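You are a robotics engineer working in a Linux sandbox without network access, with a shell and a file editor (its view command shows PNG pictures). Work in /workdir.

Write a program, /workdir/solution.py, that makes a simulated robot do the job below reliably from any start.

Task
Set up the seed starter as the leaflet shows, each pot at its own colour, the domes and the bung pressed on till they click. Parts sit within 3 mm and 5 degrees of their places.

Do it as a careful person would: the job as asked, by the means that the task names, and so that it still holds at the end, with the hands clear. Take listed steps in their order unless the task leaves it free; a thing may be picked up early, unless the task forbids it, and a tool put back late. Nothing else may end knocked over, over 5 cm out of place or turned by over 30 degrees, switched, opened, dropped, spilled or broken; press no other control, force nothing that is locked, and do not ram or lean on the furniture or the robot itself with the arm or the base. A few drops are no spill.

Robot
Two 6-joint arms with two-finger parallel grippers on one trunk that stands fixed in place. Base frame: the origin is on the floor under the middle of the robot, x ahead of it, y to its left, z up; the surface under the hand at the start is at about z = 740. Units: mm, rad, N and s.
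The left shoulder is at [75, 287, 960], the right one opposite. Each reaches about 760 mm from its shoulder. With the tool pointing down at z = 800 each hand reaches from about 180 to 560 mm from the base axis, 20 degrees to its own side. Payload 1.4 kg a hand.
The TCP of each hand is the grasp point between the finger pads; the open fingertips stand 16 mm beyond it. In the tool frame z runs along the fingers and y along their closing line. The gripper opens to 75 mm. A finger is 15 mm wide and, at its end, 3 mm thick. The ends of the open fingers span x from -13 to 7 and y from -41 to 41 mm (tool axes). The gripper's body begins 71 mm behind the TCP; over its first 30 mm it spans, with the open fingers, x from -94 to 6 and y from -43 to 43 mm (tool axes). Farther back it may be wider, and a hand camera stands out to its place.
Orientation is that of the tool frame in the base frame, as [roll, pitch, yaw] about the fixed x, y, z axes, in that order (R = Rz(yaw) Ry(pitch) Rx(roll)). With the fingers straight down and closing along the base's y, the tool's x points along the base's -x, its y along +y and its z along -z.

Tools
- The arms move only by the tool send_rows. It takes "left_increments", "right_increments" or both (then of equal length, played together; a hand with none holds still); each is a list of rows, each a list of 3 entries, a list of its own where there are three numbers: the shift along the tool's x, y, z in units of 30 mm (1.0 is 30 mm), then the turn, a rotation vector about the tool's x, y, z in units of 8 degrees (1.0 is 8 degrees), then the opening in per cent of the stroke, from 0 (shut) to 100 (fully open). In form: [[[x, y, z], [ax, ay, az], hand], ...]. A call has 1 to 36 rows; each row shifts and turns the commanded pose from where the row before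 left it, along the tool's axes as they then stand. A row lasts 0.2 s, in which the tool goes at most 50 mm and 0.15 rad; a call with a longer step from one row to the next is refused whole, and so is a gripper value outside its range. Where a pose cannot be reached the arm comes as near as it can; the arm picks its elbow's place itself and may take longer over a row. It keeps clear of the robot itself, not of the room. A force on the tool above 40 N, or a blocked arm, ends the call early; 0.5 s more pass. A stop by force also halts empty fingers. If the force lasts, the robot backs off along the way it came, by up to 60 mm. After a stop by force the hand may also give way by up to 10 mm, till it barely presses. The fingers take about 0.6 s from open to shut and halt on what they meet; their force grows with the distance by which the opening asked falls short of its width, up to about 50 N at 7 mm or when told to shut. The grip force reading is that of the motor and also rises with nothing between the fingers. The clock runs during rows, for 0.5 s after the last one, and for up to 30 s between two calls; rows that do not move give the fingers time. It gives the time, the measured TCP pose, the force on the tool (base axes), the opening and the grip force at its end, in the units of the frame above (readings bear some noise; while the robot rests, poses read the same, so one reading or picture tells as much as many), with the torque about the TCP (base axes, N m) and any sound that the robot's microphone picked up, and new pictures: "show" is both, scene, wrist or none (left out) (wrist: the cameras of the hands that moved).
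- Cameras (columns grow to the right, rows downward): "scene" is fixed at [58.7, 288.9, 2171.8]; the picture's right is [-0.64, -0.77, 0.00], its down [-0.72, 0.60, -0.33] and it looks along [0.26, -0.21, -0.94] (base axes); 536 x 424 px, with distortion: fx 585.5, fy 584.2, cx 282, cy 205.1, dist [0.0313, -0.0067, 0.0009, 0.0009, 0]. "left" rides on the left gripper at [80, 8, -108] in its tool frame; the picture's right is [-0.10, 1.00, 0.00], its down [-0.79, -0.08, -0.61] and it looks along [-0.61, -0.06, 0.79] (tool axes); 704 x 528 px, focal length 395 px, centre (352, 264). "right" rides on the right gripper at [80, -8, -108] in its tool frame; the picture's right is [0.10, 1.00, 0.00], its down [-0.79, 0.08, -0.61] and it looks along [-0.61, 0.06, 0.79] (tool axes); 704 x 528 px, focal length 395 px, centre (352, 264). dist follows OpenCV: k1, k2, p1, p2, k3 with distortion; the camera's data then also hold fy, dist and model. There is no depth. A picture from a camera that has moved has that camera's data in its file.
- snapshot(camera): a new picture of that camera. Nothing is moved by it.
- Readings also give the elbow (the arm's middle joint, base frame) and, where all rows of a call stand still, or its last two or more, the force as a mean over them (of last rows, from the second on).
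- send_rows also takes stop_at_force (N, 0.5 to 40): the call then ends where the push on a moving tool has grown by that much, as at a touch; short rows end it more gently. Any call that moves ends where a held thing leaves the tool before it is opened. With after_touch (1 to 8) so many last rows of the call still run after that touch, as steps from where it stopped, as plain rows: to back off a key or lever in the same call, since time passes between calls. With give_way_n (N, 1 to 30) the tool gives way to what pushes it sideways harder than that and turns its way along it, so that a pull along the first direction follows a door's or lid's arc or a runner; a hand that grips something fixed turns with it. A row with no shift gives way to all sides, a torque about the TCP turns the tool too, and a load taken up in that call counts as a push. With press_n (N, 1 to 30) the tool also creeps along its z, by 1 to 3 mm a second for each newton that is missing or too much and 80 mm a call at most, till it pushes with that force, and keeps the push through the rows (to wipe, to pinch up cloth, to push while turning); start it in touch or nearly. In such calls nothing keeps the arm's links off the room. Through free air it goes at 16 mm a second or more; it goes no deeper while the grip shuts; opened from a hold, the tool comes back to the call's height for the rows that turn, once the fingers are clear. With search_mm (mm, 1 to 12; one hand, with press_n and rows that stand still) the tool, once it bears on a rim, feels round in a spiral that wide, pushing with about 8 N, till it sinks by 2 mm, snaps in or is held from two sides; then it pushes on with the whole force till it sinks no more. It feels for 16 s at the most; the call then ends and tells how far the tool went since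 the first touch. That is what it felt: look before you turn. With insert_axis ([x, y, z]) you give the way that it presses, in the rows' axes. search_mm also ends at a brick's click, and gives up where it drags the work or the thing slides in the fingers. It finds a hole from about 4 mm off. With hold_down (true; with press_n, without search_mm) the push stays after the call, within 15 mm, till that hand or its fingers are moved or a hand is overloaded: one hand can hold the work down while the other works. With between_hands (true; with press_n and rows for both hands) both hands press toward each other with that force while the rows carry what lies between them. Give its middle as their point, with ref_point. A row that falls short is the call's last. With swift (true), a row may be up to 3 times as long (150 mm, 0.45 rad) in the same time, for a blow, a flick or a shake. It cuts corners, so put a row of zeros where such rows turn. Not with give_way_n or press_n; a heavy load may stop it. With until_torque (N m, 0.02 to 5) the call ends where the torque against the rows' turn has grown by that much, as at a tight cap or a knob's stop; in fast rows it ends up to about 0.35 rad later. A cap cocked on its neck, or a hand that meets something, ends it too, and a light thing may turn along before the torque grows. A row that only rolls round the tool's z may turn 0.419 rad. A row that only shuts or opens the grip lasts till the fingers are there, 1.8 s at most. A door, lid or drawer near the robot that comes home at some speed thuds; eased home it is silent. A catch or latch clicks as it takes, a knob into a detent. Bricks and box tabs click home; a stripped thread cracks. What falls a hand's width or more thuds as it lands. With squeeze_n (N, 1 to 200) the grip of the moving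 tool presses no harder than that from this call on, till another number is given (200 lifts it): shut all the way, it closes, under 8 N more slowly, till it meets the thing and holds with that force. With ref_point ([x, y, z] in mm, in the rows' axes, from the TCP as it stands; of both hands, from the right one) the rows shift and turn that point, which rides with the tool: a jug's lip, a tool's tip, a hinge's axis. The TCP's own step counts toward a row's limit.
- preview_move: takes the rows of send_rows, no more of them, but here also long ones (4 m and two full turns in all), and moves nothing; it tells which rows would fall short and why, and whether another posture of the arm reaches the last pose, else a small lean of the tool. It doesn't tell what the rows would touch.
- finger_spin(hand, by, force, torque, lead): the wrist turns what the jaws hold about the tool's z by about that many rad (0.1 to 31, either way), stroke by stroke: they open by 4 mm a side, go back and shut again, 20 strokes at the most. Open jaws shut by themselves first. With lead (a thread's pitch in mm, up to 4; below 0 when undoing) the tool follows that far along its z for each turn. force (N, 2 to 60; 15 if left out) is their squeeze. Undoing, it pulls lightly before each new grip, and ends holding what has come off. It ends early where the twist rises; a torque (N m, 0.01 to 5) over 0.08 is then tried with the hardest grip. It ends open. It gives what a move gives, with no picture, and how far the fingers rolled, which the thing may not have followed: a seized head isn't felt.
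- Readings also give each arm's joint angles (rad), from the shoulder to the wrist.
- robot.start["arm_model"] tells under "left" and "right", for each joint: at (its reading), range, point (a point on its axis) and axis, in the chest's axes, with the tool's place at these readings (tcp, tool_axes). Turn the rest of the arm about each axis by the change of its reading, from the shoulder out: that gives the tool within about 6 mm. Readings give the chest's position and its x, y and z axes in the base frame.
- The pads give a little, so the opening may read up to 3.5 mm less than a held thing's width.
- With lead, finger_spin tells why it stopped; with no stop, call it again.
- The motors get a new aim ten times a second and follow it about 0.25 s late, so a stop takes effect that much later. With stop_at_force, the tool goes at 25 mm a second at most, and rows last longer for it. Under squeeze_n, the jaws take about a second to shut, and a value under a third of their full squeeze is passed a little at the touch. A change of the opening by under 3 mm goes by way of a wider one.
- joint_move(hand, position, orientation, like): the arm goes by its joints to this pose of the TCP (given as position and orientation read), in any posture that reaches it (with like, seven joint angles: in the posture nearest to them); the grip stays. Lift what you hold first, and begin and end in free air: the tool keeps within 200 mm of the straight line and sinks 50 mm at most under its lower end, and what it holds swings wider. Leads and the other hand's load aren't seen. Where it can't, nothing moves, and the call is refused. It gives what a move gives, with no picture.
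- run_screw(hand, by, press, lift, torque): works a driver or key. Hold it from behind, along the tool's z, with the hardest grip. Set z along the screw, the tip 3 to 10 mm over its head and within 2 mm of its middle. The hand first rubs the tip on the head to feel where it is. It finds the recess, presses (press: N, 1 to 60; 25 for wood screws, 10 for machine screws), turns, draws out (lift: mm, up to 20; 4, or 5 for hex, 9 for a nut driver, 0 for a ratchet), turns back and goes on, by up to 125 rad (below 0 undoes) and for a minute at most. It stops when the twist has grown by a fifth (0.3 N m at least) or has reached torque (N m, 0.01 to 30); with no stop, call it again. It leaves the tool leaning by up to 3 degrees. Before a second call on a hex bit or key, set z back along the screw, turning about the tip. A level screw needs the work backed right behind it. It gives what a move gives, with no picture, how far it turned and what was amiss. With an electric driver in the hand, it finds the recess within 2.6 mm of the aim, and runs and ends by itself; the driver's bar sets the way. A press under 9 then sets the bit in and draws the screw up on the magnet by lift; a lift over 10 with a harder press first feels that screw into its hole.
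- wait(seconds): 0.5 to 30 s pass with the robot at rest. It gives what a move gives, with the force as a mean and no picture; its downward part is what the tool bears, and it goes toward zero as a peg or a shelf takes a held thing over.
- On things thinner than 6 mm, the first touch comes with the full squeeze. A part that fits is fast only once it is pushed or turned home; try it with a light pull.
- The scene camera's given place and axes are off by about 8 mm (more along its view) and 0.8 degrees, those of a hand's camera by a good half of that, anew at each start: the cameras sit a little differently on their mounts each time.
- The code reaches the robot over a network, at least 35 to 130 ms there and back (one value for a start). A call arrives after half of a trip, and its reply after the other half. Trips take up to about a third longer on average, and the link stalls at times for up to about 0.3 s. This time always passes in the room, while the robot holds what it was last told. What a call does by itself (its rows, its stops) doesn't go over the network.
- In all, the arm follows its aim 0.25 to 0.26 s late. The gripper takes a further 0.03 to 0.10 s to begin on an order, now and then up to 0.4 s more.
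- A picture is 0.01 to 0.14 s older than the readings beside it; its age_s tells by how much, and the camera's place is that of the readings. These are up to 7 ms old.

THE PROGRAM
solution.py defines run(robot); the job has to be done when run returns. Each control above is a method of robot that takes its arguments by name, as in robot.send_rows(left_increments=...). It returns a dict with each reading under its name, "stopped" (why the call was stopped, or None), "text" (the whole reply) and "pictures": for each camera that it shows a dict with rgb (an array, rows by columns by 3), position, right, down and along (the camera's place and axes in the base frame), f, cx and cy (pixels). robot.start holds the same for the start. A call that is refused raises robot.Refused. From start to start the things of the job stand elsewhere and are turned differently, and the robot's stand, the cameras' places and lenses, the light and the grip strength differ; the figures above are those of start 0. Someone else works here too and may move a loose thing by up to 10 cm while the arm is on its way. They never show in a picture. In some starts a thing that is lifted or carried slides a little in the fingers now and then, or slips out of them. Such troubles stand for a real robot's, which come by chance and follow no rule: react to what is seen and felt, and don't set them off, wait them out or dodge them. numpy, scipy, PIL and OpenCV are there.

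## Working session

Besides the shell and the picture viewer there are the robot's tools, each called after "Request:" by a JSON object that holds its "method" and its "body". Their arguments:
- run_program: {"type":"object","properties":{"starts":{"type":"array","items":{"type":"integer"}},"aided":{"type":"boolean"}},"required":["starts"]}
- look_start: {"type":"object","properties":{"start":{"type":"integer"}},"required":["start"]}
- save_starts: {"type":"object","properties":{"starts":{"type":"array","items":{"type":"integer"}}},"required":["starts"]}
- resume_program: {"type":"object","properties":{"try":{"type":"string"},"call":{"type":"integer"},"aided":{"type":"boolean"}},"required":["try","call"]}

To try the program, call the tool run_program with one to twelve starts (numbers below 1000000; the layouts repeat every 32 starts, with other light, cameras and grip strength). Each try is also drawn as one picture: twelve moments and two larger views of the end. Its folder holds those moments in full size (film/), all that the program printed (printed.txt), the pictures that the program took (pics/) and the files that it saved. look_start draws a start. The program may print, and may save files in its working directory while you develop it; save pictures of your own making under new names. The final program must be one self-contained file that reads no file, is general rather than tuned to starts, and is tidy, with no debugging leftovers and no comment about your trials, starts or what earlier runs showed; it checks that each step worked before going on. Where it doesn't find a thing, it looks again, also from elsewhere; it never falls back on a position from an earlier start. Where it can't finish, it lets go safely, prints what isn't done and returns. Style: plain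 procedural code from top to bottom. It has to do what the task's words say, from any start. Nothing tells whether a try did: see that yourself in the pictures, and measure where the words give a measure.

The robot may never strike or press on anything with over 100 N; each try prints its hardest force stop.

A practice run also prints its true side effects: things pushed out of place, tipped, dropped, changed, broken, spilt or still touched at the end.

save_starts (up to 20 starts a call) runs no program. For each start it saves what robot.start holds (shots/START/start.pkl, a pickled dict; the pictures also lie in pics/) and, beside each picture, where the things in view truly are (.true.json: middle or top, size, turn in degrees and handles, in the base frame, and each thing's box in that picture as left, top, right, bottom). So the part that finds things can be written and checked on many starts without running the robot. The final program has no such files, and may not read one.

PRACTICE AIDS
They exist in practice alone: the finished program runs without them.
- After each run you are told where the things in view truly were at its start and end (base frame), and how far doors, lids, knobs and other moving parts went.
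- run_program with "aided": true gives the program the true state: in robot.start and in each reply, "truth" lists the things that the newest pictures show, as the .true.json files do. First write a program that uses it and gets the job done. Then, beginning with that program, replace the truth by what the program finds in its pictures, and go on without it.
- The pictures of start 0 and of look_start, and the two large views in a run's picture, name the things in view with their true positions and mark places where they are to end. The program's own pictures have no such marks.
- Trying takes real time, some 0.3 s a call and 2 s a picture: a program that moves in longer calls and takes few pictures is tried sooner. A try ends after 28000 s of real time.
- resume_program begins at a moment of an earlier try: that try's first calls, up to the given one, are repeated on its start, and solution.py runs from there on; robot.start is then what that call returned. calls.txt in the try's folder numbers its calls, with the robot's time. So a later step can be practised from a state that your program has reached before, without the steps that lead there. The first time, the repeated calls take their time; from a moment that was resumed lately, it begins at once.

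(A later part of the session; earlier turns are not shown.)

```bash
cd /workdir && cat src/20_vision* src/25_world*
```

```text
# ---------------------------------------------------------------- pictures

WOOD_TINT = np.array([0.19, -0.38])
COLOURLESS = ("light", "shade", "any")


def tint(rgb):
    """Red and blue against green, and brightness, all as logarithms."""
    logs = np.log(np.maximum(rgb, 0) + 8)
    return logs[..., 0] - logs[..., 1], logs[..., 2] - logs[..., 1], logs[..., 1]


def make_view(picture):
    """A picture made ready for measuring, with the camera's pose as the robot reads it."""
    rgb = np.asarray(picture["rgb"]).astype(np.float32)
    focal = np.array([picture["f"], picture.get("fy", picture["f"])])
    centre = np.array([picture["cx"], picture["cy"]]) - 0.5
    if picture.get("dist") is not None:
        lens = np.array([[focal[0], 0, centre[0]], [0, focal[1], centre[1]], [0, 0, 1]])
        rgb = cv2.undistort(rgb, lens, np.asarray(picture["dist"], float))
    rgb = cv2.GaussianBlur(rgb, (0, 0), 0.6)
    red, blue, light = tint(rgb[::4, ::4])
    wood = (red > 0.06) & (red < 0.4) & (blue < -0.22) & (blue > -0.65)
    cast = np.zeros(2)
    if wood.mean() > 0.1:
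        cast = np.clip([np.median(red[wood]), np.median(blue[wood])] - WOOD_TINT, -0.06, 0.06)
    axes = Rotation.from_matrix(np.column_stack([picture["right"], picture["down"], picture["along"]]))
    return {"rgb": rgb, "focal": focal, "centre": centre, "cast": cast, "maps": {},
            "light": np.percentile(light, 75), "camera": pose(picture["position"], axes.as_matrix())}


def likeness(colour, rgb, view):
    """How much these pixels look like a colour, from 0 to 1."""
    red, blue, light = tint(rgb)
    red, blue, light = red - view["cast"][0], blue - view["cast"][1], light - view["light"]
    tests = {"green": (-0.15 - red, 0.12 - blue, blue + 0.65),
             "blue": (-0.08 - red, blue - 0.1),
             "purple": (red - 0.06, blue - 0.08),
             "orange": (red - 0.37, -0.55 - blue),
             "red": (red - 0.42, blue + 0.55, 0.12 - blue),
             "yellow": (0.27 - red, red + 0.15, -0.62 - blue),
             "brown": ((-0.42 - light) / 3, red + 0.06, 0.36 - red, blue + 0.4, 0.12 - blue),
             "pale": (blue - red + 0.36, red + 0.2, 0.2 - blue, (light + 1) / 3),
             "teal": (-0.01 - red, red + 0.25, 0.1 - blue),
             "black": ((-0.3 - light) / 3, 0.2 - red)}[colour]
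    return np.prod([soft_step(test / 0.07) for test in tests], axis=0)


def contrast(colour, inner, outer, view):
    """How much two rows of pixels look like the inside and the outside of an edge of that colour."""
    if colour in COLOURLESS:
        step = tint(inner)[2] - tint(outer)[2]
        return np.clip({"light": step, "shade": -step, "any": abs(step)}[colour] / 0.2, 0, 1)
    inside, outside = likeness(colour, inner, view), likeness(colour, outer, view)
    faint = 0.3 * np.clip(np.log((inside + 1e-4) / (outside + 1e-4)), 0, 1)
    if colour == "pale":
        faint = np.maximum(faint, 0.3 * inside)
    return np.clip(1.5 * (inside - outside), faint, 1)


def project(view, points):
    local = carry(inv(view["camera"]), points)
    depth = np.maximum(local[..., 2], 1.0)
    return local[..., :2] / depth[..., None] * view["focal"] + view["centre"], depth


def sample(image, pixels):
    pixels = np.asarray(pixels, np.float32)
    return cv2.remap(image, pixels[..., 0], pixels[..., 1], cv2.INTER_LINEAR, borderMode=cv2.BORDER_REPLICATE)


def in_picture(view, pixels, margin=4):
    return ((pixels > margin) & (pixels < np.array(view["rgb"].shape[1::-1]) - 1 - margin)).all(-1)


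def outline(view, thing, others):
    """The visible edges of a thing: points, their colours, their outward normals in the picture,
    their shares of the whole outline and their weights as measurements."""
    eye = carry(inv(thing["pose"]), view["camera"][:3, 3])
    opaque = [body for body in thing["shape"] if "planes" in body and not body["clear"]]
    pieces = []
    for part in thing["shape"]:
        if part["colour"] is None:
            continue
        if "planes" in part:
            points, along, away = solid_outline(part, eye)
            probe, limit = points + 0.8 * away, np.inf
        else:
            points, along, away = mark_outline(part, eye)
            probe, limit = points + unit(eye - points), -np.inf if part["sunk"] else 1
        keep = np.ones(len(points), bool)
        for body in opaque:
            if body is not part:
                keep &= ray_hits(body, eye, probe) >= limit
        pieces.append((points[keep], along[keep], away[keep], np.full(keep.sum(), part["colour"], "U6")))
    points, along, away, colours = (np.concatenate(column) for column in zip(*pieces))
    points, axes = carry(thing["pose"], points), thing["pose"][:3, :3]
    pixels, depth = project(view, points)
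    tangent = project(view, points + along @ axes.T)[0] - pixels
    normals = unit(tangent[:, ::-1] * [1, -1])
    outward = ((project(view, points + away @ axes.T)[0] - pixels) * normals).sum(1)
    sharp = abs(outward) * depth > 0.12 * view["focal"][0]
    keep = in_picture(view, pixels) & (depth > 25) & sharp
    for other in others:
        if other is not thing and keep.any():
            back = inv(other["pose"])
            eye, local = carry(back, view["camera"][:3, 3]), carry(back, points)
            for body in other["shape"]:
                if "planes" in body and not body["clear"]:
                    keep &= ray_hits(body, eye, local) > 1 - 2.0 / depth
    return {"points": points[keep], "colours": colours[keep], "pixels": pixels[keep],
            "normals": (normals * np.sign(outward)[:, None])[keep], "share": keep[keep] / max(sharp.sum(), 1),
            "weight": np.minimum(norm(tangent, axis=1)[keep] * 2.5 / 4, 1)}


def find_edges(view, edges, reach):
    """For each outline point the offset in pixels to the best edge of its colour, and that edge's strength."""
    if not len(edges["points"]):
        return np.zeros(0), np.zeros(0)
    steps = np.arange(-reach - 2.5, reach + 2.6, 0.5)
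    rgb = sample(view["rgb"], edges["pixels"][:, None] + steps[:, None] * edges["normals"][:, None])
    slope = norm(rgb[:, 2:] - rgb[:, :-2], axis=2)[:, 3:-3]
    before, middle, after = slope[:, :-2], slope[:, 1:-1], slope[:, 2:]
    score = np.zeros(middle.shape)
    for colour in set(edges["colours"]):
        rows = edges["colours"] == colour
        score[rows] = contrast(colour, rgb[rows, 1:-9], rgb[rows, 9:-1], view)
    score *= (middle >= before) & (middle > after)
    score *= middle / (middle + 8)
    steps = steps[5:-5]
    best = np.arange(len(score)), (score * (1 - 0.5 * (steps / reach) ** 2)).argmax(1)
    fine = (after[best] - before[best]) / (2 * (2 * middle[best] - before[best] - after[best]) + 1e-6)
    return steps[best[1]] + 0.5 * np.clip(fine, -0.5, 0.5), score[best]


def edge_slopes(view, edges, pivot):
    """Pixels that each edge point moves along its normal for a twist of the thing about the pivot."""
    local = carry(inv(view["camera"]), edges["points"])
    scaled = edges["normals"] * view["focal"] / local[:, 2:]
    push = np.c_[scaled, -(scaled * local[:, :2]).sum(1) / local[:, 2]] @ view["camera"][:3, :3].T
    return np.c_[push, np.cross(edges["points"] - pivot, push)]


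# ---------------------------------------------------------------- what is known of the room
# Hands, cameras and parts are nodes of a tree. Each has a pose on its parent, and one Kalman filter holds
# the uncertainty of all these poses and of the arms' errors. Every picture refines them together.

PLAY = (1.2, 1.2, 1.2, 0.3, 0.3, 0.3)
ARM_SPREAD = np.r_[np.radians([1, 1.5, 1.5, 3, 3, 4]), 6, 6, 6, np.radians([0.5, 0.5, 0.5])]


def spread_of(spread):
    """A covariance from three spreads in mm and three in degrees."""
    return np.diag(np.r_[spread[:3], np.radians(spread[3:])] ** 2)


def new_states(world, covariance):
    first = len(world["cov"])
    world["cov"] = np.pad(world["cov"], (0, len(covariance)))
    world["cov"][first:, first:] = covariance
    return slice(first, len(world["cov"]))


def add_node(world, name, parent, local, spread, shape=(), kind=None):
    node = {"name": name, "parent": parent, "local": local, "shape": shape, "kind": kind, "support": 0.0,
            "seen": 0.0, "share": 0.0, "lost": False, "states": new_states(world, spread_of(spread))}
    world["nodes"][name] = node
    refresh(world)
    return node


def refresh(world):
    """Work out every node's pose in the base frame."""
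    def place(node):
        if "arm" in node:
            return node["model"][0] @ node["local"]
        return node["local"] if node["parent"] is None else place(node["parent"]) @ node["local"]

    for node in world["nodes"].values():
        if "arm" in node:
            node["model"] = true_tool(node["arm"], node["angles"])
    for node in world["nodes"].values():
        node["pose"] = place(node)


def twists(world, node):
    """The node's twist about the base's origin for a change of each state."""
    result = np.zeros((6, len(world["cov"])))
    while node is not None:
        about = np.eye(6)
        about[:3, 3:] = np.cross(np.eye(3), node["pose"][:3, 3])
        result[:, node["states"]] = about @ np.kron(np.eye(2), node["pose"][:3, :3])
        if "arm" in node:
            result[:, node["arm"]["states"]] = about @ node["model"][2]
        node = node["parent"]
    return result


def nudge(world, change):
    for node in world["nodes"].values():
        step = change[node["states"]]
        node["local"] = node["local"] @ pose(step[:3], turn(step[3:]))
        if "arm" in node:
            node["arm"]["errors"] = node["arm"]["errors"] + change[node["arm"]["states"]]
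    refresh(world)


def loosen(world, node, spread, pivot=(0, 0, 0)):
    """Allow that a node has shifted, and turned about a pivot, by so many mm and degrees along its own axes."""
    about = np.eye(6)
    about[:3, 3:] = np.cross(np.eye(3), pivot)
    world["cov"][node["states"], node["states"]] += about @ spread_of(spread) @ about.T


def remember(world):
    return world["cov"].copy(), [(entry, dict(entry)) for node in world["nodes"].values()
                                 for entry in (node, node.get("arm", node))]


def restore(world, memory):
    world["cov"] = memory[0].copy()
    for entry, values in memory[1]:
        entry.update(values)


def set_node(world, node, parent, place, spread):
    """Put a node on a parent at a pose in the base frame, and forget what was known of it."""
    node.update(parent=parent, local=place if parent is None else inv(parent["pose"]) @ place, lost=False)
    world["cov"][node["states"]] = world["cov"][:, node["states"]] = 0
    loosen(world, node, spread)
    refresh(world)


def parts_of(world):
    """The parts whose places are known."""
    return [node for node in world["nodes"].values() if node["kind"] and not root_of(node)["lost"]]


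def standing(world):
    return [part for part in parts_of(world) if "arm" not in root_of(part)]


def loose(world):
    """The parts that are neither held nor fitted."""
    return [node for node in world["nodes"].values() if node["kind"] and node["parent"] is None]


def held_by(world, hand):
    return next((part for part in parts_of(world) if part["parent"] is hand), None)


def root_of(node):
    return node if node["parent"] is None else root_of(node["parent"])


def take_reply(world, reply):
    """Bring the hands up to date with a reply's readings."""
    world["reply"] = reply
    world["clicks"] += any(word in str(reply.get("heard")) for word in ("snap", "click"))
    for name in HANDS:
        hand = world["nodes"][name]
        reading = pose(reply[name + "_position"], Rotation.from_euler("xyz", reply[name + "_orientation"]).as_matrix())
        angles = np.array(reply[name + "_joint angles"])[JOINTS]
        tool, slopes = read_tool(hand["arm"], angles)
        trust = slopes.T * np.repeat([1 / 0.2, 1 / 0.001], 3) ** 2
        angles += np.linalg.solve(trust @ slopes + np.eye(6) / 0.0006 ** 2, trust @ twist_between(tool, reading))
        kept = np.exp(-np.sqrt(norm(angles - hand["angles"])))
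        hand["local"] = pose(hand["local"][:3, 3] * kept, turn(turn_of(hand["local"][:3, :3]) * kept))
        world["cov"][hand["states"]] *= kept
        world["cov"][:, hand["states"]] *= kept
        loosen(world, hand, np.multiply(PLAY, np.sqrt(1 - kept ** 2)))
        if abs(reply[name + "_opening"] - hand["opening"]) > 0.4:
            hand["opening"] = reply[name + "_opening"]
            hand["shape"] = gripper_shape(hand["opening"])
        hand["angles"], hand["reading"] = angles, reading
    refresh(world)


def make_world(robot):
    start = robot.start
    world = {"robot": robot, "nodes": {}, "cov": np.zeros((0, 0)), "clicks": 0, "surveyed": False}
    add_node(world, "scene camera", None, make_view(start["pictures"]["scene"])["camera"], (5, 5, 12, 0.6, 0.6, 0.6))
    for name, side in zip(HANDS, (1, -1)):
        hand = add_node(world, name, None, np.eye(4), PLAY)
        arm = make_arm(start, name)
        arm["states"] = new_states(world, np.diag(ARM_SPREAD ** 2))
        hand.update(arm=arm, angles=arm["at"], opening=-1.0, grip=100.0, side=side)
        axes = [[-0.0975 * side, -0.7869, -0.6093], [0.9952, -0.077 * side, -0.0598 * side], [0, -0.6122, 0.7907]]
        mount = pose((80, 8 * side, -108), Rotation.from_matrix(axes).as_matrix())
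        hand["camera"] = add_node(world, name + " camera", hand, mount, (2.6, 2.6, 6.5, 0.3, 0.3, 0.3))
        hand["fingers"] = [add_node(world, f"{name} finger {way}", hand, np.eye(4), (0.1, 0.1, 0.1, 0, 0, 0),
                                    finger_shape(way)) for way in (1, -1)]
    take_reply(world, start)
    return world


# ---------------------------------------------------------------- measuring in pictures


def edges_of(world, view, node):
    view["camera"] = view["node"]["pose"]
    hiding = [world["nodes"][name] for name in HANDS] + parts_of(world) if node["kind"] else []
    return outline(view, node, hiding)


def state_slopes(world, view, node, edges):
    return edge_slopes(view, edges, np.zeros(3)) @ (twists(world, node) - twists(world, view["node"]))


def colour_map(view, colour):
    if colour not in view["maps"]:
        view["maps"][colour] = cv2.GaussianBlur(likeness(colour, view["rgb"], view).astype(np.float32), (0, 0), 1.2)
    return view["maps"][colour]


def region_score(view, edges, pixels, gap):
    """For each placing of an outline (rows of pixels), how well it has its colours inside and not outside."""
    total = np.zeros(len(pixels))
    for colour in set(edges["colours"]) - set(COLOURLESS):
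        rows = edges["colours"] == colour
        image, step = colour_map(view, colour), gap * edges["normals"][rows]
        drop = sample(image, pixels[:, rows] - step) - sample(image, pixels[:, rows] + step)
        total += np.maximum(drop, 0) @ edges["weight"][rows]
    return total


def grid(span, step):
    line = np.arange(-int(span / step), int(span / step) + 1) * step
    return np.stack(np.meshgrid(line, line), -1).reshape(-1, 2)


def rough_offsets(world, view, nodes):
    """Slide and roll the outlines of these nodes together, as far as they may be off, to where they fit best."""
    outlines = [edges_of(world, view, node) for node in nodes]
    slopes = np.vstack([state_slopes(world, view, node, edges) for node, edges in zip(nodes, outlines)])
    if len(slopes) < 10:
        return {}
    span = np.clip(3.5 * np.percentile(np.sqrt(((slopes @ world["cov"]) * slopes).sum(1)), 80), 8, 90)
    few = {key: np.concatenate([edges[key] for edges in outlines])[::len(slopes) // 400 + 1] for key in outlines[0]}
    centre = few["pixels"].mean(0)
    size = np.sqrt(((few["pixels"] - centre) ** 2).sum(1).mean())
    step = max(2, span / 22)
    shifts, best = grid(span, step), (0, np.eye(2), np.zeros(2))
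    most = min(0.5 * span / size, 0.2)
    for roll in np.linspace(-most, most, 2 * min(int(most * size / step), 5) + 3):
        rolled = turn(UP * roll)[:2, :2]
        scores = region_score(view, few, (few["pixels"] - centre) @ rolled.T + centre + shifts[:, None], step + 0.5)
        scores *= 1 - 0.15 * (shifts ** 2).sum(1) / span ** 2 - 0.05 * (roll / most) ** 2
        if scores.max() > best[0]:
            best = scores.max(), rolled, shifts[scores.argmax()]
    moves = [(edges["pixels"] - centre) @ (best[1] - np.eye(2)).T + best[2] for edges in outlines]
    return {node["name"]: (edges, (move * edges["normals"]).sum(1), edges["weight"] / 8)
            for node, edges, move in zip(nodes, outlines, moves)}


def fine_offsets(world, view, nodes, reach):
    """The offsets of these nodes' outlines to the nearest edges. Notes how much of each has an edge on it."""
    found = {}
    for node in nodes:
        edges = edges_of(world, view, node)
        offsets, strength = find_edges(view, edges, reach)
        node["seen"], node["share"] = edges["weight"].sum(), edges["share"].sum()
        node["support"] = edges["weight"] @ ((strength > 0.12) & (abs(offsets) < 1.3)) / (node["seen"] + 1e-6)
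        found[node["name"]] = edges, offsets, strength * edges["weight"] / (1 + (2.5 * offsets / reach) ** 2) / 1.5
    return found


def filter_step(world, view, found, moved):
    """One Gauss-Newton step of the filter's update. Gives the whole change so far and the new covariance."""
    size = len(moved)
    information, pull = np.zeros((size, size)), np.zeros(size)
    for name, (edges, offsets, weight) in found.items():
        slopes = state_slopes(world, view, world["nodes"][name], edges)
        information += slopes.T @ (slopes * weight[:, None])
        pull += slopes.T @ (weight * offsets)
    covariance = np.linalg.solve(np.eye(size) + world["cov"] @ information, world["cov"])
    total = covariance @ (pull + information @ moved)
    nudge(world, total - moved)
    return total, (covariance + covariance.T) / 2


def refine(world, view, nodes, first=(), reaches=(7, 5, 4, 3, 2.5, 2, 2)):
    """Draw the nodes' outlines onto a picture's edges, leaving out nodes that find too few.
    Gives how much outline ends on an edge."""
    moved, covariance = filter_step(world, view, dict(first), np.zeros(len(world["cov"])))
    used = nodes
    for i, reach in enumerate(reaches):
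        found = fine_offsets(world, view, used, reach)
        used = [node for node in used if node["seen"] > 2 and (i < 3 or node["support"] > 0.3)]
        moved, covariance = filter_step(world, view, {node["name"]: found[node["name"]] for node in used}, moved)
    world["cov"] = covariance
    fine_offsets(world, view, nodes, 2)
    return sum(node["seen"] * node["support"] for node in nodes)


def fit(world, view, groups):
    """Fit groups of nodes to a picture: from where they are taken to be, or else from a rough search."""
    nodes = [node for group in groups for node in group]
    before = remember(world)
    score = refine(world, view, nodes)
    if any(sum(node["seen"] * (node["support"] - 0.75) for node in group) < 0 for group in groups):
        plain = remember(world)
        restore(world, before)
        rough = [entry for group in groups if group for entry in rough_offsets(world, view, group).items()]
        if refine(world, view, nodes, rough) < 1.04 * score:
            restore(world, plain)


def view_from(world, camera, picture):
    return {**make_view(picture), "node": camera, "camera": camera["pose"]}


def candidates(view, kind, area, count):
    """Places in an area (x0, x1, y0, y1) where a view from above shows a patch like that of this kind."""
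    colour, height, radius = PATCHES[kind]
    x, y = np.meshgrid(np.arange(area[0], area[1], 2.0), np.arange(area[2], area[3], 2.0))
    pixels = project(view, np.dstack([x, y, 0 * x + BOARD + height]))[0]
    plan = sample(colour_map(view, colour), pixels) * in_picture(view, pixels)
    blob = cv2.GaussianBlur(plan, (0, 0), radius / 3) - 0.8 * cv2.GaussianBlur(plan, (0, 0), radius / 1.5)
    peaks = np.argwhere((blob >= cv2.dilate(blob, np.ones((11, 11)))) & (blob > 0.01))
    peaks = sorted(map(tuple, peaks), key=lambda peak: -blob[peak])[:count]
    return [np.array([x[peak], y[peak]]) for peak in peaks]


def search(world, view, kind, area):
    """Poses at which a part of this kind seems to stand in the area, each with a score, the best first."""
    view["camera"] = view["node"]["pose"]
    large = kind in ("trough", "deck")
    hands = [world["nodes"][name] for name in HANDS]
    results = []
    for spot in candidates(view, kind, area, 4 if large else 10):
        place, yaw = np.r_[spot, TABLE if kind == "trough" else BOARD], 0.0
        stages = ((60, 5, 0.5, 13), (8, 1.5, 0.06, 9)) if large else ((30, 3, 0, 1), (5, 1, 0, 1))
        for span, step, swing, count in stages:
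            shifts, options = np.pad(grid(span, step), ((0, 0), (0, 1))), []
            for angle in yaw + np.linspace(-swing, swing, count):
                edges = outline(view, {"shape": SHAPES[kind], "pose": upright(place, angle)}, hands)
                edges = {key: value[::len(value) // 150 + 1] for key, value in edges.items()}
                coloured = ~np.isin(edges["colours"], COLOURLESS)
                pixels, depth = project(view, edges["points"] + shifts[:, None])
                gap = max(1.5, 0.8 * step * view["focal"][0] / depth.mean()) if coloured.any() else 0
                scores = region_score(view, edges, pixels, gap) / (edges["weight"] @ coloured + 3)
                options.append((scores.max(), angle, place + shifts[scores.argmax()]))
            score, yaw, place = max(options, key=lambda option: option[0])
        results.append((score, upright(place, yaw)))
    return sorted(results, key=lambda result: -result[0])
```

```bash
cd /workdir && cat src/30_motion* src/35_look*
```

```text
# ---------------------------------------------------------------- moving


def distance(a, b):
    """How far apart two poses are in mm, with a turn counted at a lever of 300 mm."""
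    twist = twist_between(a, b)
    return max(norm(twist[:3]), 300 * norm(twist[3:]))


def line(a, b, pace):
    """Poses evenly spaced on the way from a to b."""
    count = max(1, int(np.ceil(distance(a, b) / pace)))
    return [twisted(a, twist_between(a, b) * (i + 1) / count, a[:3, 3]) for i in range(count)]


def reset_aim(world, hand):
    """Make the commanded pose a known one: the pose that is read."""
    name, reply, robot = hand["name"], world["reply"], world["robot"]
    hand["aim"] = hand["reading"]
    try:
        take_reply(world, robot.joint_move(hand=name, position=reply[name + "_position"], like=reply[name + "_joint angles"],
                                           orientation=reply[name + "_orientation"]))
    except robot.Refused:
        pass


def send(world, hand, aims, **options):
    """Send the rows that take the commanded pose through these poses. Says whether they all ran.
    The robot takes rows to 0.1 mm and 0.01 degrees, and so does the record of the commanded pose."""
    rows, ends, before = [], [], hand["aim"]
    for aim in aims:
        for end in line(before, aim, 44):
            step = inv(before) @ end
            shift, swing = step[:3, 3].round(1), np.degrees(turn_of(step[:3, :3])).round(2)
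            before = before @ pose(shift, turn(np.radians(swing)))
            rows.append([(shift / 30).tolist(), (swing / 8).tolist(), hand["grip"]])
            ends.append(before)
    for first in range(0, len(rows), 36):
        reply = world["robot"].send_rows(**{hand["name"] + "_increments": rows[first:first + 36]}, **options)
        take_reply(world, reply)
        hand["aim"] = ends[first:first + 36][-1]
        if reply["stopped"] or "commanded pose" in reply["text"] or "out of reach" in reply["text"]:
            reset_aim(world, hand)
            return False
    return True


def send_angles(world, hand, path, **options):
    """Send the joints along a path, with as much lift as keeps the arm from sagging under its load."""
    arm, part = hand["arm"], held_by(world, hand)
    load = 1.45 if part and part["kind"] == "deck" else 0.45
    path = np.array(path) + load * read_tool(arm, path[-1])[1][2] / STIFFNESS
    return send(world, hand, [read_tool(arm, angles)[0] for angles in np.clip(path, arm["low"] - 0.04, arm["high"] + 0.04)],
                **options)


def send_to_goal(world, hand, path, goal):
    """Send the joints along a path that should leave them at a goal. If it does not, the robot may have
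    held the commanded pose back, so that is made known again."""
    check(send_angles(world, hand, path), f"the {hand['name']} arm was stopped on its way")
    if norm((hand["angles"] - goal) / JERK) > 4:
        reset_aim(world, hand)


def friction(hand):
    """How far each joint trails its aim while it turns. At the shoulder this grows with the reach."""
    return FRICTION_LAG * [1, 0.4 - 0.6 * hand["model"][1][2, 1] / 500, 1, 1, 1, 1]


def move(world, hand, targets, pace=30):
    """Move the tool along straight lines through true poses, and slow down at the end.
    Each joint is led by as much as its friction makes it trail."""
    path, places = [hand["angles"]], [hand["pose"]]
    for target in targets:
        places += line(places[-1], target, pace)
    places[-2:] = [*line(places[max(-3, -len(places))], places[-2], 16), *line(places[-2], places[-1], 8)]
    for place in places[1:]:
        path.append(solve_angles(hand["arm"], true_tool, place @ inv(hand["local"]), path[-1])[0])
    way, aims = np.zeros(6), []
    for last, angles in zip(path, path[1:]):
        moving = (abs(angles - last) > 1e-4) & (abs(np.array(path) - last).max(0) > FRICTION_LAG / 4)
        way = np.where(moving, np.sign(angles - last), way)
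        aims += [point + way * friction(hand) for point in ([angles] if aims else [last, angles])]
    send_to_goal(world, hand, aims, path[-1])


def ease(world, hand, thing, target, weights):
    """A short, exact move of the hand or of a thing in it. The weights tell how much each part of the twist
    matters. Joints stick and slip, so only those turn that gain more than their jerks lose."""
    arm, start = hand["arm"], hand["angles"]
    offset = inv(hand["model"][0]) @ thing["pose"]

    def improve(angles, used):
        tool, slopes = true_tool(arm, angles)[:2] if angles is not start else hand["model"][:2]
        place = tool @ offset
        slopes = weights @ slopes_at(tool, slopes, place[:3, 3]) * used
        miss = weights @ twist_between(place, target)
        step = joint_step(slopes, miss, (np.minimum(arm["low"], start) - angles) * used,
                          (np.maximum(arm["high"], start) - angles) * used)
        jerks = norm(slopes, axis=0) * np.maximum(JERK, 2 * JERK - abs(step))
        return norm(miss - slopes @ step) ** 2 + jerks @ jerks, angles + step, used

    _, goal, used = min((improve(start, np.array(used)) for used in product((0, 1), repeat=6)), key=lambda option: option[0])
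    if not used.any():
        return
    goal = improve(improve(goal, used)[1], used)[1]
    way = np.sign(goal - start)
    count = int(np.clip(distance(hand["model"][0], true_tool(arm, goal)[0]) / 3, 3, 14))
    aims = [start + way * friction(hand) + (goal - start) * i / count for i in range(count + 1)]
    send_to_goal(world, hand, aims, goal)


def bring(world, hand, thing, target, weights, tolerance, tries=4):
    """Ease a thing to a target until it is there."""
    for _ in range(tries):
        if norm(weights @ twist_between(thing["pose"], target)) < tolerance:
            break
        ease(world, hand, thing, target, weights)
    check(norm(weights @ twist_between(thing["pose"], target)) < 9, f"the {hand['name']} arm does not get where it should")


def press(world, hand, point, first, last):
    """Push straight down at a point that rides on the tool, with a force that grows from first to last."""
    give = -slopes_at(*hand["model"][:2], point)[2] / STIFFNESS
    forces = [*np.linspace(first, last, 2 + int(abs(last - first) / 2)), last, last]
    send_angles(world, hand, [hand["angles"] + give * force for force in forces])


def lower(world, hand, point, depth):
    """Lower a point that rides on the tool by the shoulder alone, so that no other joint jerks it aside."""
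    fall = -SHOULDER / slopes_at(*hand["model"][:2], point)[2, 1]
    start = hand["angles"] + np.sign(fall) * friction(hand)
    send_angles(world, hand, [start + fall * step for step in np.linspace(0, depth, 2 + int(depth / 2))])


def feel_round(world, hand, point, centre, radius):
    """Bear down lightly on a point that rides on the tool, and let the wrist circle it about a centre."""
    slopes = slopes_at(*hand["model"][:2], point)
    start = hand["angles"] - 2.5 * slopes[2] / STIFFNESS - np.sign(slopes[2]) * SHOULDER * friction(hand)
    sweep = np.linalg.pinv(slopes[:2] * [0, 0, 0, 1, 1, 0])
    miss = (centre - point)[:2]
    spots = [miss + unit(miss) * radius * part for part in (0, 0.3, 0.6)]
    for i in range(24):
        spots.append(miss + turn(UP * 0.7 * i)[:2, :2] @ unit(miss) * radius * (0.7 + 0.3 * min(i / 9, 1)))
    send_angles(world, hand, [start + sweep @ spot for spot in [*spots, miss, miss]])


def relax(world, hand):
    """Take the strain out of the joints, so that the tool presses on nothing."""
    send_angles(world, hand, [hand["angles"]])


def set_grip(world, hand, opening):
    hand["grip"] = 100 * opening / STROKE
    send(world, hand, [hand["aim"]] * 2)


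def travel(world, hand, target):
    """Take an empty hand to a pose, over the top of everything."""
    height = max([BOARD + 80] + [part["pose"][2, 3] + SIZES[part["kind"]][2] for part in standing(world)]) + 45
    ends = [shifted(end, UP * max(height - end[2, 3], 0)) for end in (hand["pose"], target)]
    move(world, hand, [*ends, target])


def park(world, hand):
    rest = pose((270, 450 * hand["side"], 970), leaning(0.5 * hand["side"], 5))
    if distance(hand["pose"], rest) > 40:
        travel(world, hand, rest)


def make_way(world, hand, target):
    """Park the other hand if it is near where this one is going."""
    if norm((other_hand(world, hand)["pose"] - target)[:2, 3]) < 220:
        park(world, other_hand(world, hand))


def other_hand(world, hand):
    return world["nodes"][HANDS[hand["side"] > 0]]


def nearer_hand(world, point):
    """The hand on whose side of the trough a point lies."""
    return world["nodes"]["left" if point[1] > world["nodes"]["trough"]["pose"][1, 3] else "right"]


# ---------------------------------------------------------------- looking

KIT = ("trough", "deck", *COLOURS, "bung", "block", "block", "block", "dome", "dome", "dome", "float")
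WORK_AREA = (310, 730, -470, 570)


def take_view(world, hand=None):
    """A new picture from a hand's camera, or from the scene camera."""
    if hand is None:
        return view_from(world, world["nodes"]["scene camera"], world["robot"].snapshot(camera="scene")["pictures"]["scene"])
    send(world, hand, [hand["aim"]], show="wrist")
    return view_from(world, hand["camera"], world["reply"]["pictures"][hand["name"]])


def look(world, hand):
    """Take a picture with this hand and fit the parts to it, in groups that move together.
    Loose parts that are lost, or are not where they were, are searched for."""
    view = take_view(world, hand)
    fit(world, view, [standing(world)] + [[part] for part in parts_of(world) if "arm" in root_of(part)])
    for part in loose(world):
        if part["lost"] or part["share"] > 0.6 and part["seen"] > 10 and part["support"] < 0.65:
            find_in(world, view, part)
    return view


def shows(part, support=0.5):
    """Whether the last picture showed the part where it is taken to be."""
    return not root_of(part)["lost"] and part["seen"] > 6 and part["support"] > support


def view_pose(point, heading, lean, away, below, aside=0.0):
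    """A tool pose whose camera sees a point from some way off, some degrees below the picture's middle."""
    axes = leaning(heading + aside, lean)
    down = np.radians(52.3 - lean + below)
    eye = point - away * np.array([np.cos(heading) * np.cos(down), np.sin(heading) * np.cos(down), -np.sin(down)])
    return pose(eye - axes @ [80, 0, -108], axes)


def look_at(world, hand, point, swing=0.0, away=370):
    """Look at a point from above and from the hand's own side."""
    targets = [view_pose(point, heading_to(hand, point) + swing, lean, away, 14) for lean in range(15, 45, 5)]
    target = next((target for target in targets if bend_at(hand, target) > 0.7), targets[-1])
    make_way(world, hand, target)
    travel(world, hand, target)
    return look(world, hand)


def learn_camera(world, hand):
    """Find how a hand's camera sits on its mount from the edges of the open fingers over the bare table."""
    for x, y in ((330, 130), (300, 220), (330, 60)):
        move(world, hand, [pose((x, y * hand["side"], 900), leaning(-0.5 * hand["side"], -10))])
        loosen(world, hand["camera"], (2, 2, 4, 0, 0, 0))
        fit(world, take_view(world, hand), [[finger] for finger in hand["fingers"]])
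        if min(finger["support"] for finger in hand["fingers"]) > 0.7:
            break


def overlap(kind, place, other):
    """Whether a part of this kind at this pose would stand where another part is."""
    (small, small_place), (large, large_place) = sorted([(kind, place), (other["kind"], other["pose"])],
                                                        key=lambda pair: SIZES[pair[0]][1])
    offset = (inv(large_place) @ small_place)[:2, 3]
    return (abs(offset) < np.add(SIZES[large][:2], 0.4 * SIZES[small][0])).all()


def free_places(world, view, part, area):
    """Where in an area a picture seems to show this part, clear of the others, the likeliest place first."""
    others = [other for other in standing(world) if root_of(other) is not part]
    return [place for score, place in search(world, view, part["kind"], area)
            if score > 0.2 and not any(overlap(part["kind"], place, other) for other in others)]


def suppose(world, part, place, across, up):
    set_node(world, part, None, place, (across, across, up, 0.1, 0.1, 5 if SIZES[part["kind"]][1] > 100 else 0))


def lose(world, part):
    set_node(world, part, None, upright([*part["pose"][:2, 3], BOARD]), np.zeros(6))
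    part["lost"] = True


def evidence(part):
    """How much of a part's whole outline the last picture showed."""
    return 0.0 if part["lost"] else part["support"] * part["share"]


def find_in(world, view, part):
    """Search a hand's picture for a better place for a part: near where it was or, if it is lost, everywhere."""
    before = remember(world)
    best = max(0.55, evidence(part) + 0.12), before
    area = WORK_AREA if part["lost"] else np.repeat(part["pose"][:2, 3], 2) + [-140, 140, -140, 140]
    for place in free_places(world, view, part, area)[:3]:
        suppose(world, part, place, 40, 5 if world["surveyed"] else 0.5)
        refine(world, view, [part])
        if shows(part, 0.62) and evidence(part) > best[0] and abs(part["pose"][2, 3] - place[2, 3]) < 12:
            best = evidence(part), remember(world)
        restore(world, before)
    restore(world, best[1])


def search_spots(world, part, spots):
    """Look at these spots (x, y, swing of the view) until a lost part is found."""
    for x, y, swing in spots:
        if part["lost"]:
            point = np.clip([x, y, BOARD + 20], [380, -400, 0], [660, 500, 1000])
            look_at(world, nearer_hand(world, point), point, swing)


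def locate(world, part):
    """Find a lost part: where it was, from several sides; where the scene camera hints; or all over the table."""
    search_spots(world, part, [(*part["pose"][:2, 3], swing) for swing in (0, 0.45, -0.45)])
    if part["lost"]:
        for name in HANDS:
            park(world, world["nodes"][name])
        hints = free_places(world, take_view(world), part, WORK_AREA)[:2]
        search_spots(world, part, [(*place[:2, 3], 0) for place in hints])
        search_spots(world, part, [(x, y, 0) for y in (450, 250, 70, -130, -330) for x in (420, 600)])
    check(not part["lost"], f"the {part['kind']} is not to be found")


def add_parts(world):
    for i, kind in enumerate(KIT):
        name = f"{kind} {KIT[:i + 1].count(kind)}" if KIT.count(kind) > 1 else kind
        add_node(world, name, None, upright((520, 50, BOARD)), np.zeros(6), SHAPES[kind], kind)["lost"] = True


def survey(world):
    """Find the parts with each hand's camera."""
    add_parts(world)
    for name in HANDS:
        hand = world["nodes"][name]
        for aside in (360, 230, 60):
            look_at(world, hand, np.array([520, 50 + aside * hand["side"], BOARD + 20]))
        park(world, hand)
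    world["surveyed"] = True
    for part in loose(world):
        locate(world, part)


def read_labels(world):
    """The colour of the label behind each of the deck's pot holes."""
    deck = world["nodes"]["deck"]
    for swing in (0, 0.4, -0.4, 0.2):
        point = carry(deck["pose"], [0, 29, 15])
        view = look_at(world, nearer_hand(world, point), point, swing, 330)
        if not shows(deck):
            lose(world, deck)
            locate(world, deck)
            continue
        view["camera"], order = view["node"]["pose"], []
        for _, y in POT_HOLES:
            points = carry(deck["pose"], [[45, y + across, z] for across in range(-22, 23, 4) for z in (11, 14, 20, 23)])
            shares = {colour: sample(colour_map(view, colour), project(view, points[None])[0]).mean() for colour in COLOURS}
            order += [colour for colour in COLOURS if shares[colour] > max(0.1, 0.7 * sum(shares.values()))]
        if sorted(order) == sorted(COLOURS):
            return order
    raise Trouble("the deck's labels cannot be read")
```

```bash
cd /workdir && cat src/40_handle* src/50_main*
```

```text
# ---------------------------------------------------------------- taking and placing

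# For each kind: the spot that is taken, at the height of the fingertips; the width there;
# and the opening on the way there and on letting go.
GRIPS = {kind: dict(zip(("spot", "width", "approach", "release"), values)) for kind, values in {
    "float": ((0, 0, 44), 7.8, 50, 30), "deck": ((-8, -4, -0.8), 19, 42, 36), "block": ((0, 0, 40), 41.2, 70, 58),
    "dome": ((0, 0, 51), 15.6, 50, 40), "bung": ((0, 0, 12), 23.2, 55, 36),
    **{colour: ((0, 0, 36.5), 49.4, 75, 62) for colour in COLOURS}}.items()}
# For each kind: the heights over its seat at which it enters something, each with the miss allowed there.
GATES = {"float": ((RING_TOP - TROUGH_FLOOR, 1.3),), "block": ((POT_RIM - POT_FLOOR, 2.5),), "bung": ((8, 1.3),),
         "deck": ((TROUGH_FLOOR + 78 - DECK_SEAT, 2.0), (TROUGH_RIM - DECK_SEAT, 1.5)),
         "dome": ((POT_FLOOR + 57 - DOME_SEAT, 3.0), (POT_RIM - DOME_SEAT, 1.8)),
         **{colour: ((30, 2.5),) for colour in COLOURS}}
CLICKING = ("dome", "bung")
PAD = np.array([0.0, 0.0, 10.0])


def weights_for(kind, height):
    """How much a miss counts along x, y and z, and a turn about them, for a part of this kind."""
    return np.diag([1, 1, height, 130, 60, 110] if kind == "deck" else [1, 1, height, 35, 35, 12])


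def grip_pose(kind, lean):
    """The pose of the tool on a part that it takes at this lean."""
    axes = leaning(0, lean)
    return pose(GRIPS[kind]["spot"] + UP * (axes @ (PAD - FINGER_CORNER))[2] - axes @ PAD, axes)


def bodies_of(world, without):
    """The solid bodies of the parts that stand, each with its part's pose."""
    return [(body, part["pose"]) for part in standing(world) if part is not without
            for body in part["shape"] if "planes" in body]


def crowding(world, tool, opening, part):
    """How badly the gripper at this pose would crowd the other parts."""
    corners = np.array([[6, 0, 17], [6, 3, 17], [-8, 0, 15], [-8, 3, 15], [6, 8, -10], [-31, 8, -10], [-31, 0, -10],
                        [6, 23, -48], [-54, 23, -40], [-54, 0, -40]], float) + [0, opening / 2, 0]
    corners = np.vstack([corners, [[x, 48, -58] for x in (8, -40, -94)], [[x, 20, z] for x in (60, 100) for z in (-90, -125)]])
    corners = np.vstack([corners, (corners[2:] + corners[:-2]) / 2])
    points = carry(tool, np.vstack([corners, corners * [1, -1, 1]]))
    gaps = [(carry(inv(place), points) @ body["planes"][:, :3].T + body["planes"][:, 3]).max(1).min()
            for body, place in bodies_of(world, part) if body["reach"] < 120] + [points[:, 2].min() - BOARD]
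    return (np.maximum(10 - np.array(gaps), 0) ** 2).sum()


def best_yaw(world, hand, part, place, grip, opening, height):
    """The cost and the best turn of a part at a place for a hand that has it in this grip, or None if it is
    out of reach there or at that height above. The deck's turn is given."""
    direct = heading_to(hand, place[:3, 3])
    options = []
    for yaw in [yaw_of(place)] if part["kind"] == "deck" else direct + np.linspace(-0.6, 0.6, 9):
        tool = upright(place[:3, 3], yaw) @ grip
        options.append((crowding(world, tool, opening, part) + 40 * (yaw - direct) ** 2, yaw, tool))
    for cost, yaw, tool in sorted(options, key=lambda option: option[0])[:3]:
        bend = min(bend_at(hand, shifted(tool, UP * (height - place[2, 3]))), bend_at(hand, tool))
        if bend > 0.6:
            return cost + 600 * max(0.95 - bend, 0) ** 2, yaw
    return None


def headroom(world, start, end, part):
    """The height at which a part's foot passes over everything on the straight way between two points."""
    tops = [BOARD, start[2], end[2]]
    for body, place in bodies_of(world, part):
        centre = carry(place, body["centre"])
        along = np.clip((centre - start)[:2] @ (end - start)[:2] / (norm((end - start)[:2]) ** 2 + 1), 0, 1)
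        if norm((start + along * (end - start) - centre)[:2]) < body["reach"] + SIZES[part["kind"]][1] + 25:
            tops.append(centre[2] + (body["profile"][-1, 1] - body["profile"][0, 1]) / 2)
    return max(tops) + 24


def holds(world, hand, part):
    return -4.5 < hand["opening"] - GRIPS[part["kind"]]["width"] < 3 and world["reply"][hand["name"] + "_grip_force"] > 2


def has_helper(kind):
    """Whether the other hand's camera watches a part of this kind go in. Pots have room enough without."""
    return kind not in COLOURS


def cameras_for(world, hand, part):
    return [hand, other_hand(world, hand)] if has_helper(part["kind"]) else [hand]


def place_helper(world, helper, kind, seat):
    """Set the idle hand where its camera sees the seat from the side, or out of the way."""
    point = carry(seat, [0, -80 * (kind == "deck"), GATES[kind][-1][0]])
    target = view_pose(point, -0.9 * helper["side"], 35, 360, 19, -0.2 * helper["side"])
    if not has_helper(kind):
        park(world, helper)
    elif distance(helper["pose"], target) > 45:
        travel(world, helper, target)


def choose_grip(world, hand, part, seat):
    """The grip with the least lean that reaches both the part and its seat, and the part's turn for it."""
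    kind, options = part["kind"], []
    height = headroom(world, part["pose"][:3, 3], seat[:3, 3], part)
    for lean in range(16, 62, 3):
        grip = grip_pose(kind, lean)
        there = best_yaw(world, hand, part, seat, grip, GRIPS[kind]["release"], height)
        here = there and best_yaw(world, hand, part, part["pose"], grip, GRIPS[kind]["approach"], height - 10)
        if here:
            options.append((here[0] + there[0] + 2 * lean, lean, here[1]))
        if options and min(options)[0] < 2 * lean + 6:
            break
    check(options, f"the {kind} is out of reach")
    return min(options)[1:]


def look_at_held(world, hand, part, cameras):
    """Measure how the held part sits in the fingers and stands to the rest, with these hands' cameras."""
    check(holds(world, hand, part), f"the {part['kind']} has slipped")
    flat, pivot = part["kind"] == "deck", GRIPS[part["kind"]]["spot"]
    loosen(world, part, (0.7, 0.5, 0.7, 1.5, 1.5, flat), pivot)
    for camera in cameras:
        view = look(world, camera)
        if camera is hand and not shows(part, 0.58):
            memory = remember(world)
            loosen(world, part, (4, 1, 4, 5, 10, 4 * flat), pivot)
            fit(world, view, [[part]])
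            if not shows(part, 0.4):
                restore(world, memory)
                part["mishaps"] += 1
                raise Trouble(f"the {part['kind']} hangs askew in the fingers")


def pick(world, hand, part, seat):
    """Take a part so that it can be put in its seat, and lift it."""
    kind, grip = part["kind"], GRIPS[part["kind"]]
    lean, yaw = choose_grip(world, hand, part, seat)

    def place():
        return upright(part["pose"][:3, 3], yaw_of(part["pose"]) if kind == "deck" else yaw)

    def target(rise):
        return shifted(place() @ grip_pose(kind, lean), UP * rise)

    def confirm():
        before = part["pose"]
        look(world, hand)
        if not shows(part):
            lose(world, part)
        check(shows(part) and distance(upright(before[:3, 3]), upright(part["pose"][:3, 3])) < 15,
              f"the {kind} is not where it was")

    top = max(SIZES[kind][2] - grip["spot"][2], 10) * (kind != "deck")
    hand["grip"] = 100 * grip["approach"] / STROKE
    make_way(world, hand, target(0))
    travel(world, hand, shifted(target(top + 50), target(0)[:3, 2] * [-80, -80, 0]))
    if part["parent"] is None:
        place_helper(world, other_hand(world, hand), kind, seat)
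    confirm()
    move(world, hand, [target(top + 18)], pace=15)
    confirm()
    bring(world, hand, hand, target(top + 8), weights_for(kind, 0.1), 3)
    bring(world, hand, hand, target(0), weights_for(kind, 0.8), 1.8)
    confirm()
    bring(world, hand, hand, target(0), weights_for(kind, 0.8), 1.8)
    relax(world, hand)
    set_grip(world, hand, 0)
    check(holds(world, hand, part), f"the fingers missed the {kind}")
    part.update(clicks=world["clicks"], mishaps=0)
    if part["parent"] is None:
        part["home"] = place()
    set_node(world, part, hand, place(), (1.2, 2, 0.7, 1, 1, 2 * (kind == "deck")))
    move(world, hand, [shifted(hand["pose"], UP * 30)], pace=8)
    look_at_held(world, hand, part, [hand])


def carry_over(world, hand, part, goal):
    """Carry the held part upright over everything to above a pose. Gives the part's turn there."""
    height = headroom(world, part["pose"][:3, 3], goal[:3, 3], part)
    best = best_yaw(world, hand, part, goal, inv(part["local"]), GRIPS[part["kind"]]["release"], height)
    yaw = best[1] if best else yaw_of(goal) if part["kind"] == "deck" else heading_to(hand, goal[:3, 3])
    ends = [upright([*part["pose"][:2, 3], height], yaw_of(part["pose"])), upright([*goal[:2, 3], height], yaw)]
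    move(world, hand, [end @ inv(part["local"]) for end in ends], pace=22)
    return yaw


def insert(world, hand, part, holder, spot):
    """Carry the held part over its seat and let it down into it, all the way."""
    kind, cameras = part["kind"], cameras_for(world, hand, part)

    def target(rise):
        place = holder["pose"] @ pose(spot + UP * rise)
        return place if kind == "deck" else upright(place[:3, 3], yaw)

    def rise():
        return (part["pose"] - target(0))[2, 3]

    def line_up(gate, tolerance):
        """Set the part a little over the gate, on the arc along which the shoulder will lower it."""
        arc = slopes_at(*hand["model"][:2], target(gate)[:3, 3])[:, 1]
        weights = weights_for(kind, 0.22) @ (np.eye(6) - np.outer(arc / arc[2] - np.eye(6)[2], np.eye(6)[2]))
        bring(world, hand, part, twisted(target(gate - 1), 8 * arc / arc[2], target(gate)[:3, 3]), weights, tolerance)

    def enters(gate):
        lower(world, hand, part["pose"][:3, 3], max(rise() - gate, 0) + 5)
        for radius in (5, 8):
            if rise() > gate - 3:
                feel_round(world, hand, part["pose"][:3, 3], target(0)[:3, 3], radius)
        return rise() < gate - 3 or kind == "bung"

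    yaw = carry_over(world, hand, part, holder["pose"] @ pose(spot))
    look_at_held(world, hand, part, cameras)
    for gate, allowed in GATES[kind]:
        for attempt in range(4):
            if rise() > gate + 35:
                move(world, hand, [target(gate + 20) @ inv(part["local"])], pace=12)
            if attempt:
                ease(world, hand, part, shifted(part["pose"], UP * 8), weights_for(kind, 1))
            line_up(gate, allowed + 1)
            look_at_held(world, hand, part, cameras if attempt or allowed < 2.5 else [hand])
            line_up(gate, allowed)
            if enters(gate):
                break
        else:
            raise Trouble(f"the {kind} does not go in")
    stop = max(gate + 1.5 - carry(inv(part["local"]), FINGER_CORNER)[2], 0) if kind == "block" else 0
    before = np.inf
    while stop + 1.5 < rise() < before - 2:
        before = rise()
        ease(world, hand, part, target(max(rise() - 22, stop - 1.5)), weights_for(kind, 0.5))
    if kind in CLICKING:
        press_home(world, hand, part)
    else:
        look_at_held(world, hand, part, cameras)
        check(seat_miss(part, holder, spot + UP * stop) < 5.5, f"the {kind} is not down in its seat")


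def press_home(world, hand, part):
    """Press the held part down, harder and harder until a click is heard."""
    force = 0
    while force < 22 and (world["clicks"] == part["clicks"] or not force):
        check(holds(world, hand, part), f"the {part['kind']} has slipped")
        press(world, hand, part["pose"][:3, 3], force, force + 4)
        force += 4
    press(world, hand, part["pose"][:3, 3], force, 0)
    check(world["clicks"] > part["clicks"], f"the {part['kind']} did not click")


def let_go(world, hand, part, holder, place):
    """Open the fingers on a part that stands at a place, and lift them clear of it."""
    kind = part["kind"]
    relax(world, hand)
    set_grip(world, hand, GRIPS[kind]["release"])
    set_node(world, part, holder, place if kind == "deck" else upright(place[:3, 3], yaw_of(part["pose"])),
             (1.5, 1.5, 2, 2, 2, kind == "deck"))
    ease(world, hand, hand, shifted(hand["pose"], UP * 20), weights_for(kind, 0.3))
    move(world, hand, [shifted(hand["pose"], UP * 25)], pace=15)


def put_back(world, hand, part):
    """Set a held part down where it was taken from."""
    place = part["home"]
    if norm((part["pose"] - place)[:2, 3]) > 15:
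        place = upright(place[:3, 3], carry_over(world, hand, part, place))
    move(world, hand, [shifted(place, UP * 8) @ inv(part["local"])], pace=8)
    lower(world, hand, part["pose"][:3, 3], (part["pose"] - place)[2, 3] + 3)
    let_go(world, hand, part, None, place)
    loosen(world, part, (4, 4, 0, 0, 0, 2 * (part["kind"] == "deck")))


def seat_miss(part, holder, spot):
    """How far the part is from its seat, at the worst corner on the level where it enters."""
    kind, offset = part["kind"], inv(holder["pose"] @ pose(spot)) @ part["pose"]
    corners = np.array(list(product((-1, 1), (-1, 1), (0,)))) * SIZES[kind] + UP * GATES[kind][-1][0]
    wanted = corners if kind == "deck" else carry(upright((0, 0, 0), yaw_of(offset)), corners)
    return norm(carry(offset, corners) - wanted, axis=1).max()


def check_seated(world, hand, part, holder, spot):
    """Look whether a part that was let go sits in its seat: with this hand, with the other, then from farther off."""
    def seated():
        return shows(part, 0.55) and seat_miss(part, holder, spot) < 4.5

    for camera in cameras_for(world, hand, part):
        look(world, camera)
        if seated():
            return
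    for swing in (0.3, -0.3):
        loosen(world, part, (3, 3, 5, 5, 5, 2 * (part["kind"] == "deck")))
        look_at(world, hand, part["pose"][:3, 3] + UP * 30, swing, 300)
        if seated():
            return
    raise Trouble(f"the {part['kind']} does not sit right")


# ---------------------------------------------------------------- the job


def next_part(world, kind, holder):
    """The loose part of this kind that is nearest to where it is to go."""
    return min((part for part in loose(world) if part["kind"] == kind),
               key=lambda part: (part["lost"], norm((part["pose"] - holder["pose"])[:2, 3])))


def get_clear(world, hand, patience):
    """After a trouble, leave a hand empty. It may keep a part with which it has had only so many mishaps."""
    part = held_by(world, hand)
    if part and hand["opening"] > 3:
        part["mishaps"] += 1
        if part["mishaps"] > patience or not holds(world, hand, part):
            put_back(world, hand, part)
        return
    if part:
        lose(world, part)
    relax(world, hand)
    if hand["grip"] == 0:
        set_grip(world, hand, hand["opening"] + 15)


def fit_part(world, kind, holder, spot):
    """Put one part of this kind in its seat on the holder, and see that it sits there."""
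    part, spot = next_part(world, kind, holder), np.array(spot, float)
    hand = nearer_hand(world, part["pose"][:3, 3])
    for attempt in range(7):
        try:
            if attempt:
                get_clear(world, hand, 1)
            if part["lost"]:
                locate(world, part)
            if part["parent"] is not hand:
                hand = nearer_hand(world, part["pose"][:3, 3])
                pick(world, hand, part, holder["pose"] @ pose(spot))
            insert(world, hand, part, holder, spot)
            let_go(world, hand, part, holder, holder["pose"] @ pose(spot))
            under = holder
            while under is not None:
                loosen(world, under, (0.7, 0.7, 0.1, 0.1, 0.1, 0.2))
                under = under["parent"]
            if kind not in CLICKING:
                check_seated(world, hand, part, holder, spot)
            return
        except (Trouble, world["robot"].Refused) as trouble:
            print(f"Trying again: {trouble}.")
    raise Trouble(f"the {kind} could not be put in")


def withdraw(world, hand):
    """Leave a hand empty and clear of everything."""
    for _ in range(3):
        try:
            if hand["grip"] == 0:
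                get_clear(world, hand, 0)
            park(world, hand)
            return
        except (Trouble, world["robot"].Refused) as trouble:
            print(f"While withdrawing: {trouble}.")


def run(robot):
    world = make_world(robot)
    nodes, to_do = world["nodes"], ["float", "deck", "pots", "blocks", "domes", "bung"]
    try:
        for name in HANDS:
            reset_aim(world, nodes[name])
            learn_camera(world, nodes[name])
            park(world, nodes[name])
        survey(world)
        colours = read_labels(world)
        steps = {"float": [("float", "trough", (*STEM_HOLE, TROUGH_FLOOR))],
                 "deck": [("deck", "trough", (0, 0, DECK_SEAT))],
                 "pots": [(colour, "deck", (*hole, POT_SEAT)) for colour, hole in zip(colours, POT_HOLES)],
                 "blocks": [("block", colour, (0, 0, POT_FLOOR)) for colour in colours],
                 "domes": [("dome", colour, (0, 0, DOME_SEAT)) for colour in colours],
                 "bung": [("bung", "deck", (*FILLER_HOLE, BUNG_SEAT))]}
        while to_do:
            for kind, holder, spot in steps[to_do[0]]:
                fit_part(world, kind, nodes[holder], spot)
            to_do.pop(0)
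        print("The seed starter is set up.")
    except (Trouble, robot.Refused) as trouble:
        print(f"Stopped: {trouble}. Not done: {', '.join(to_do)}.")
    for name in HANDS:
        withdraw(world, nodes[name])
```

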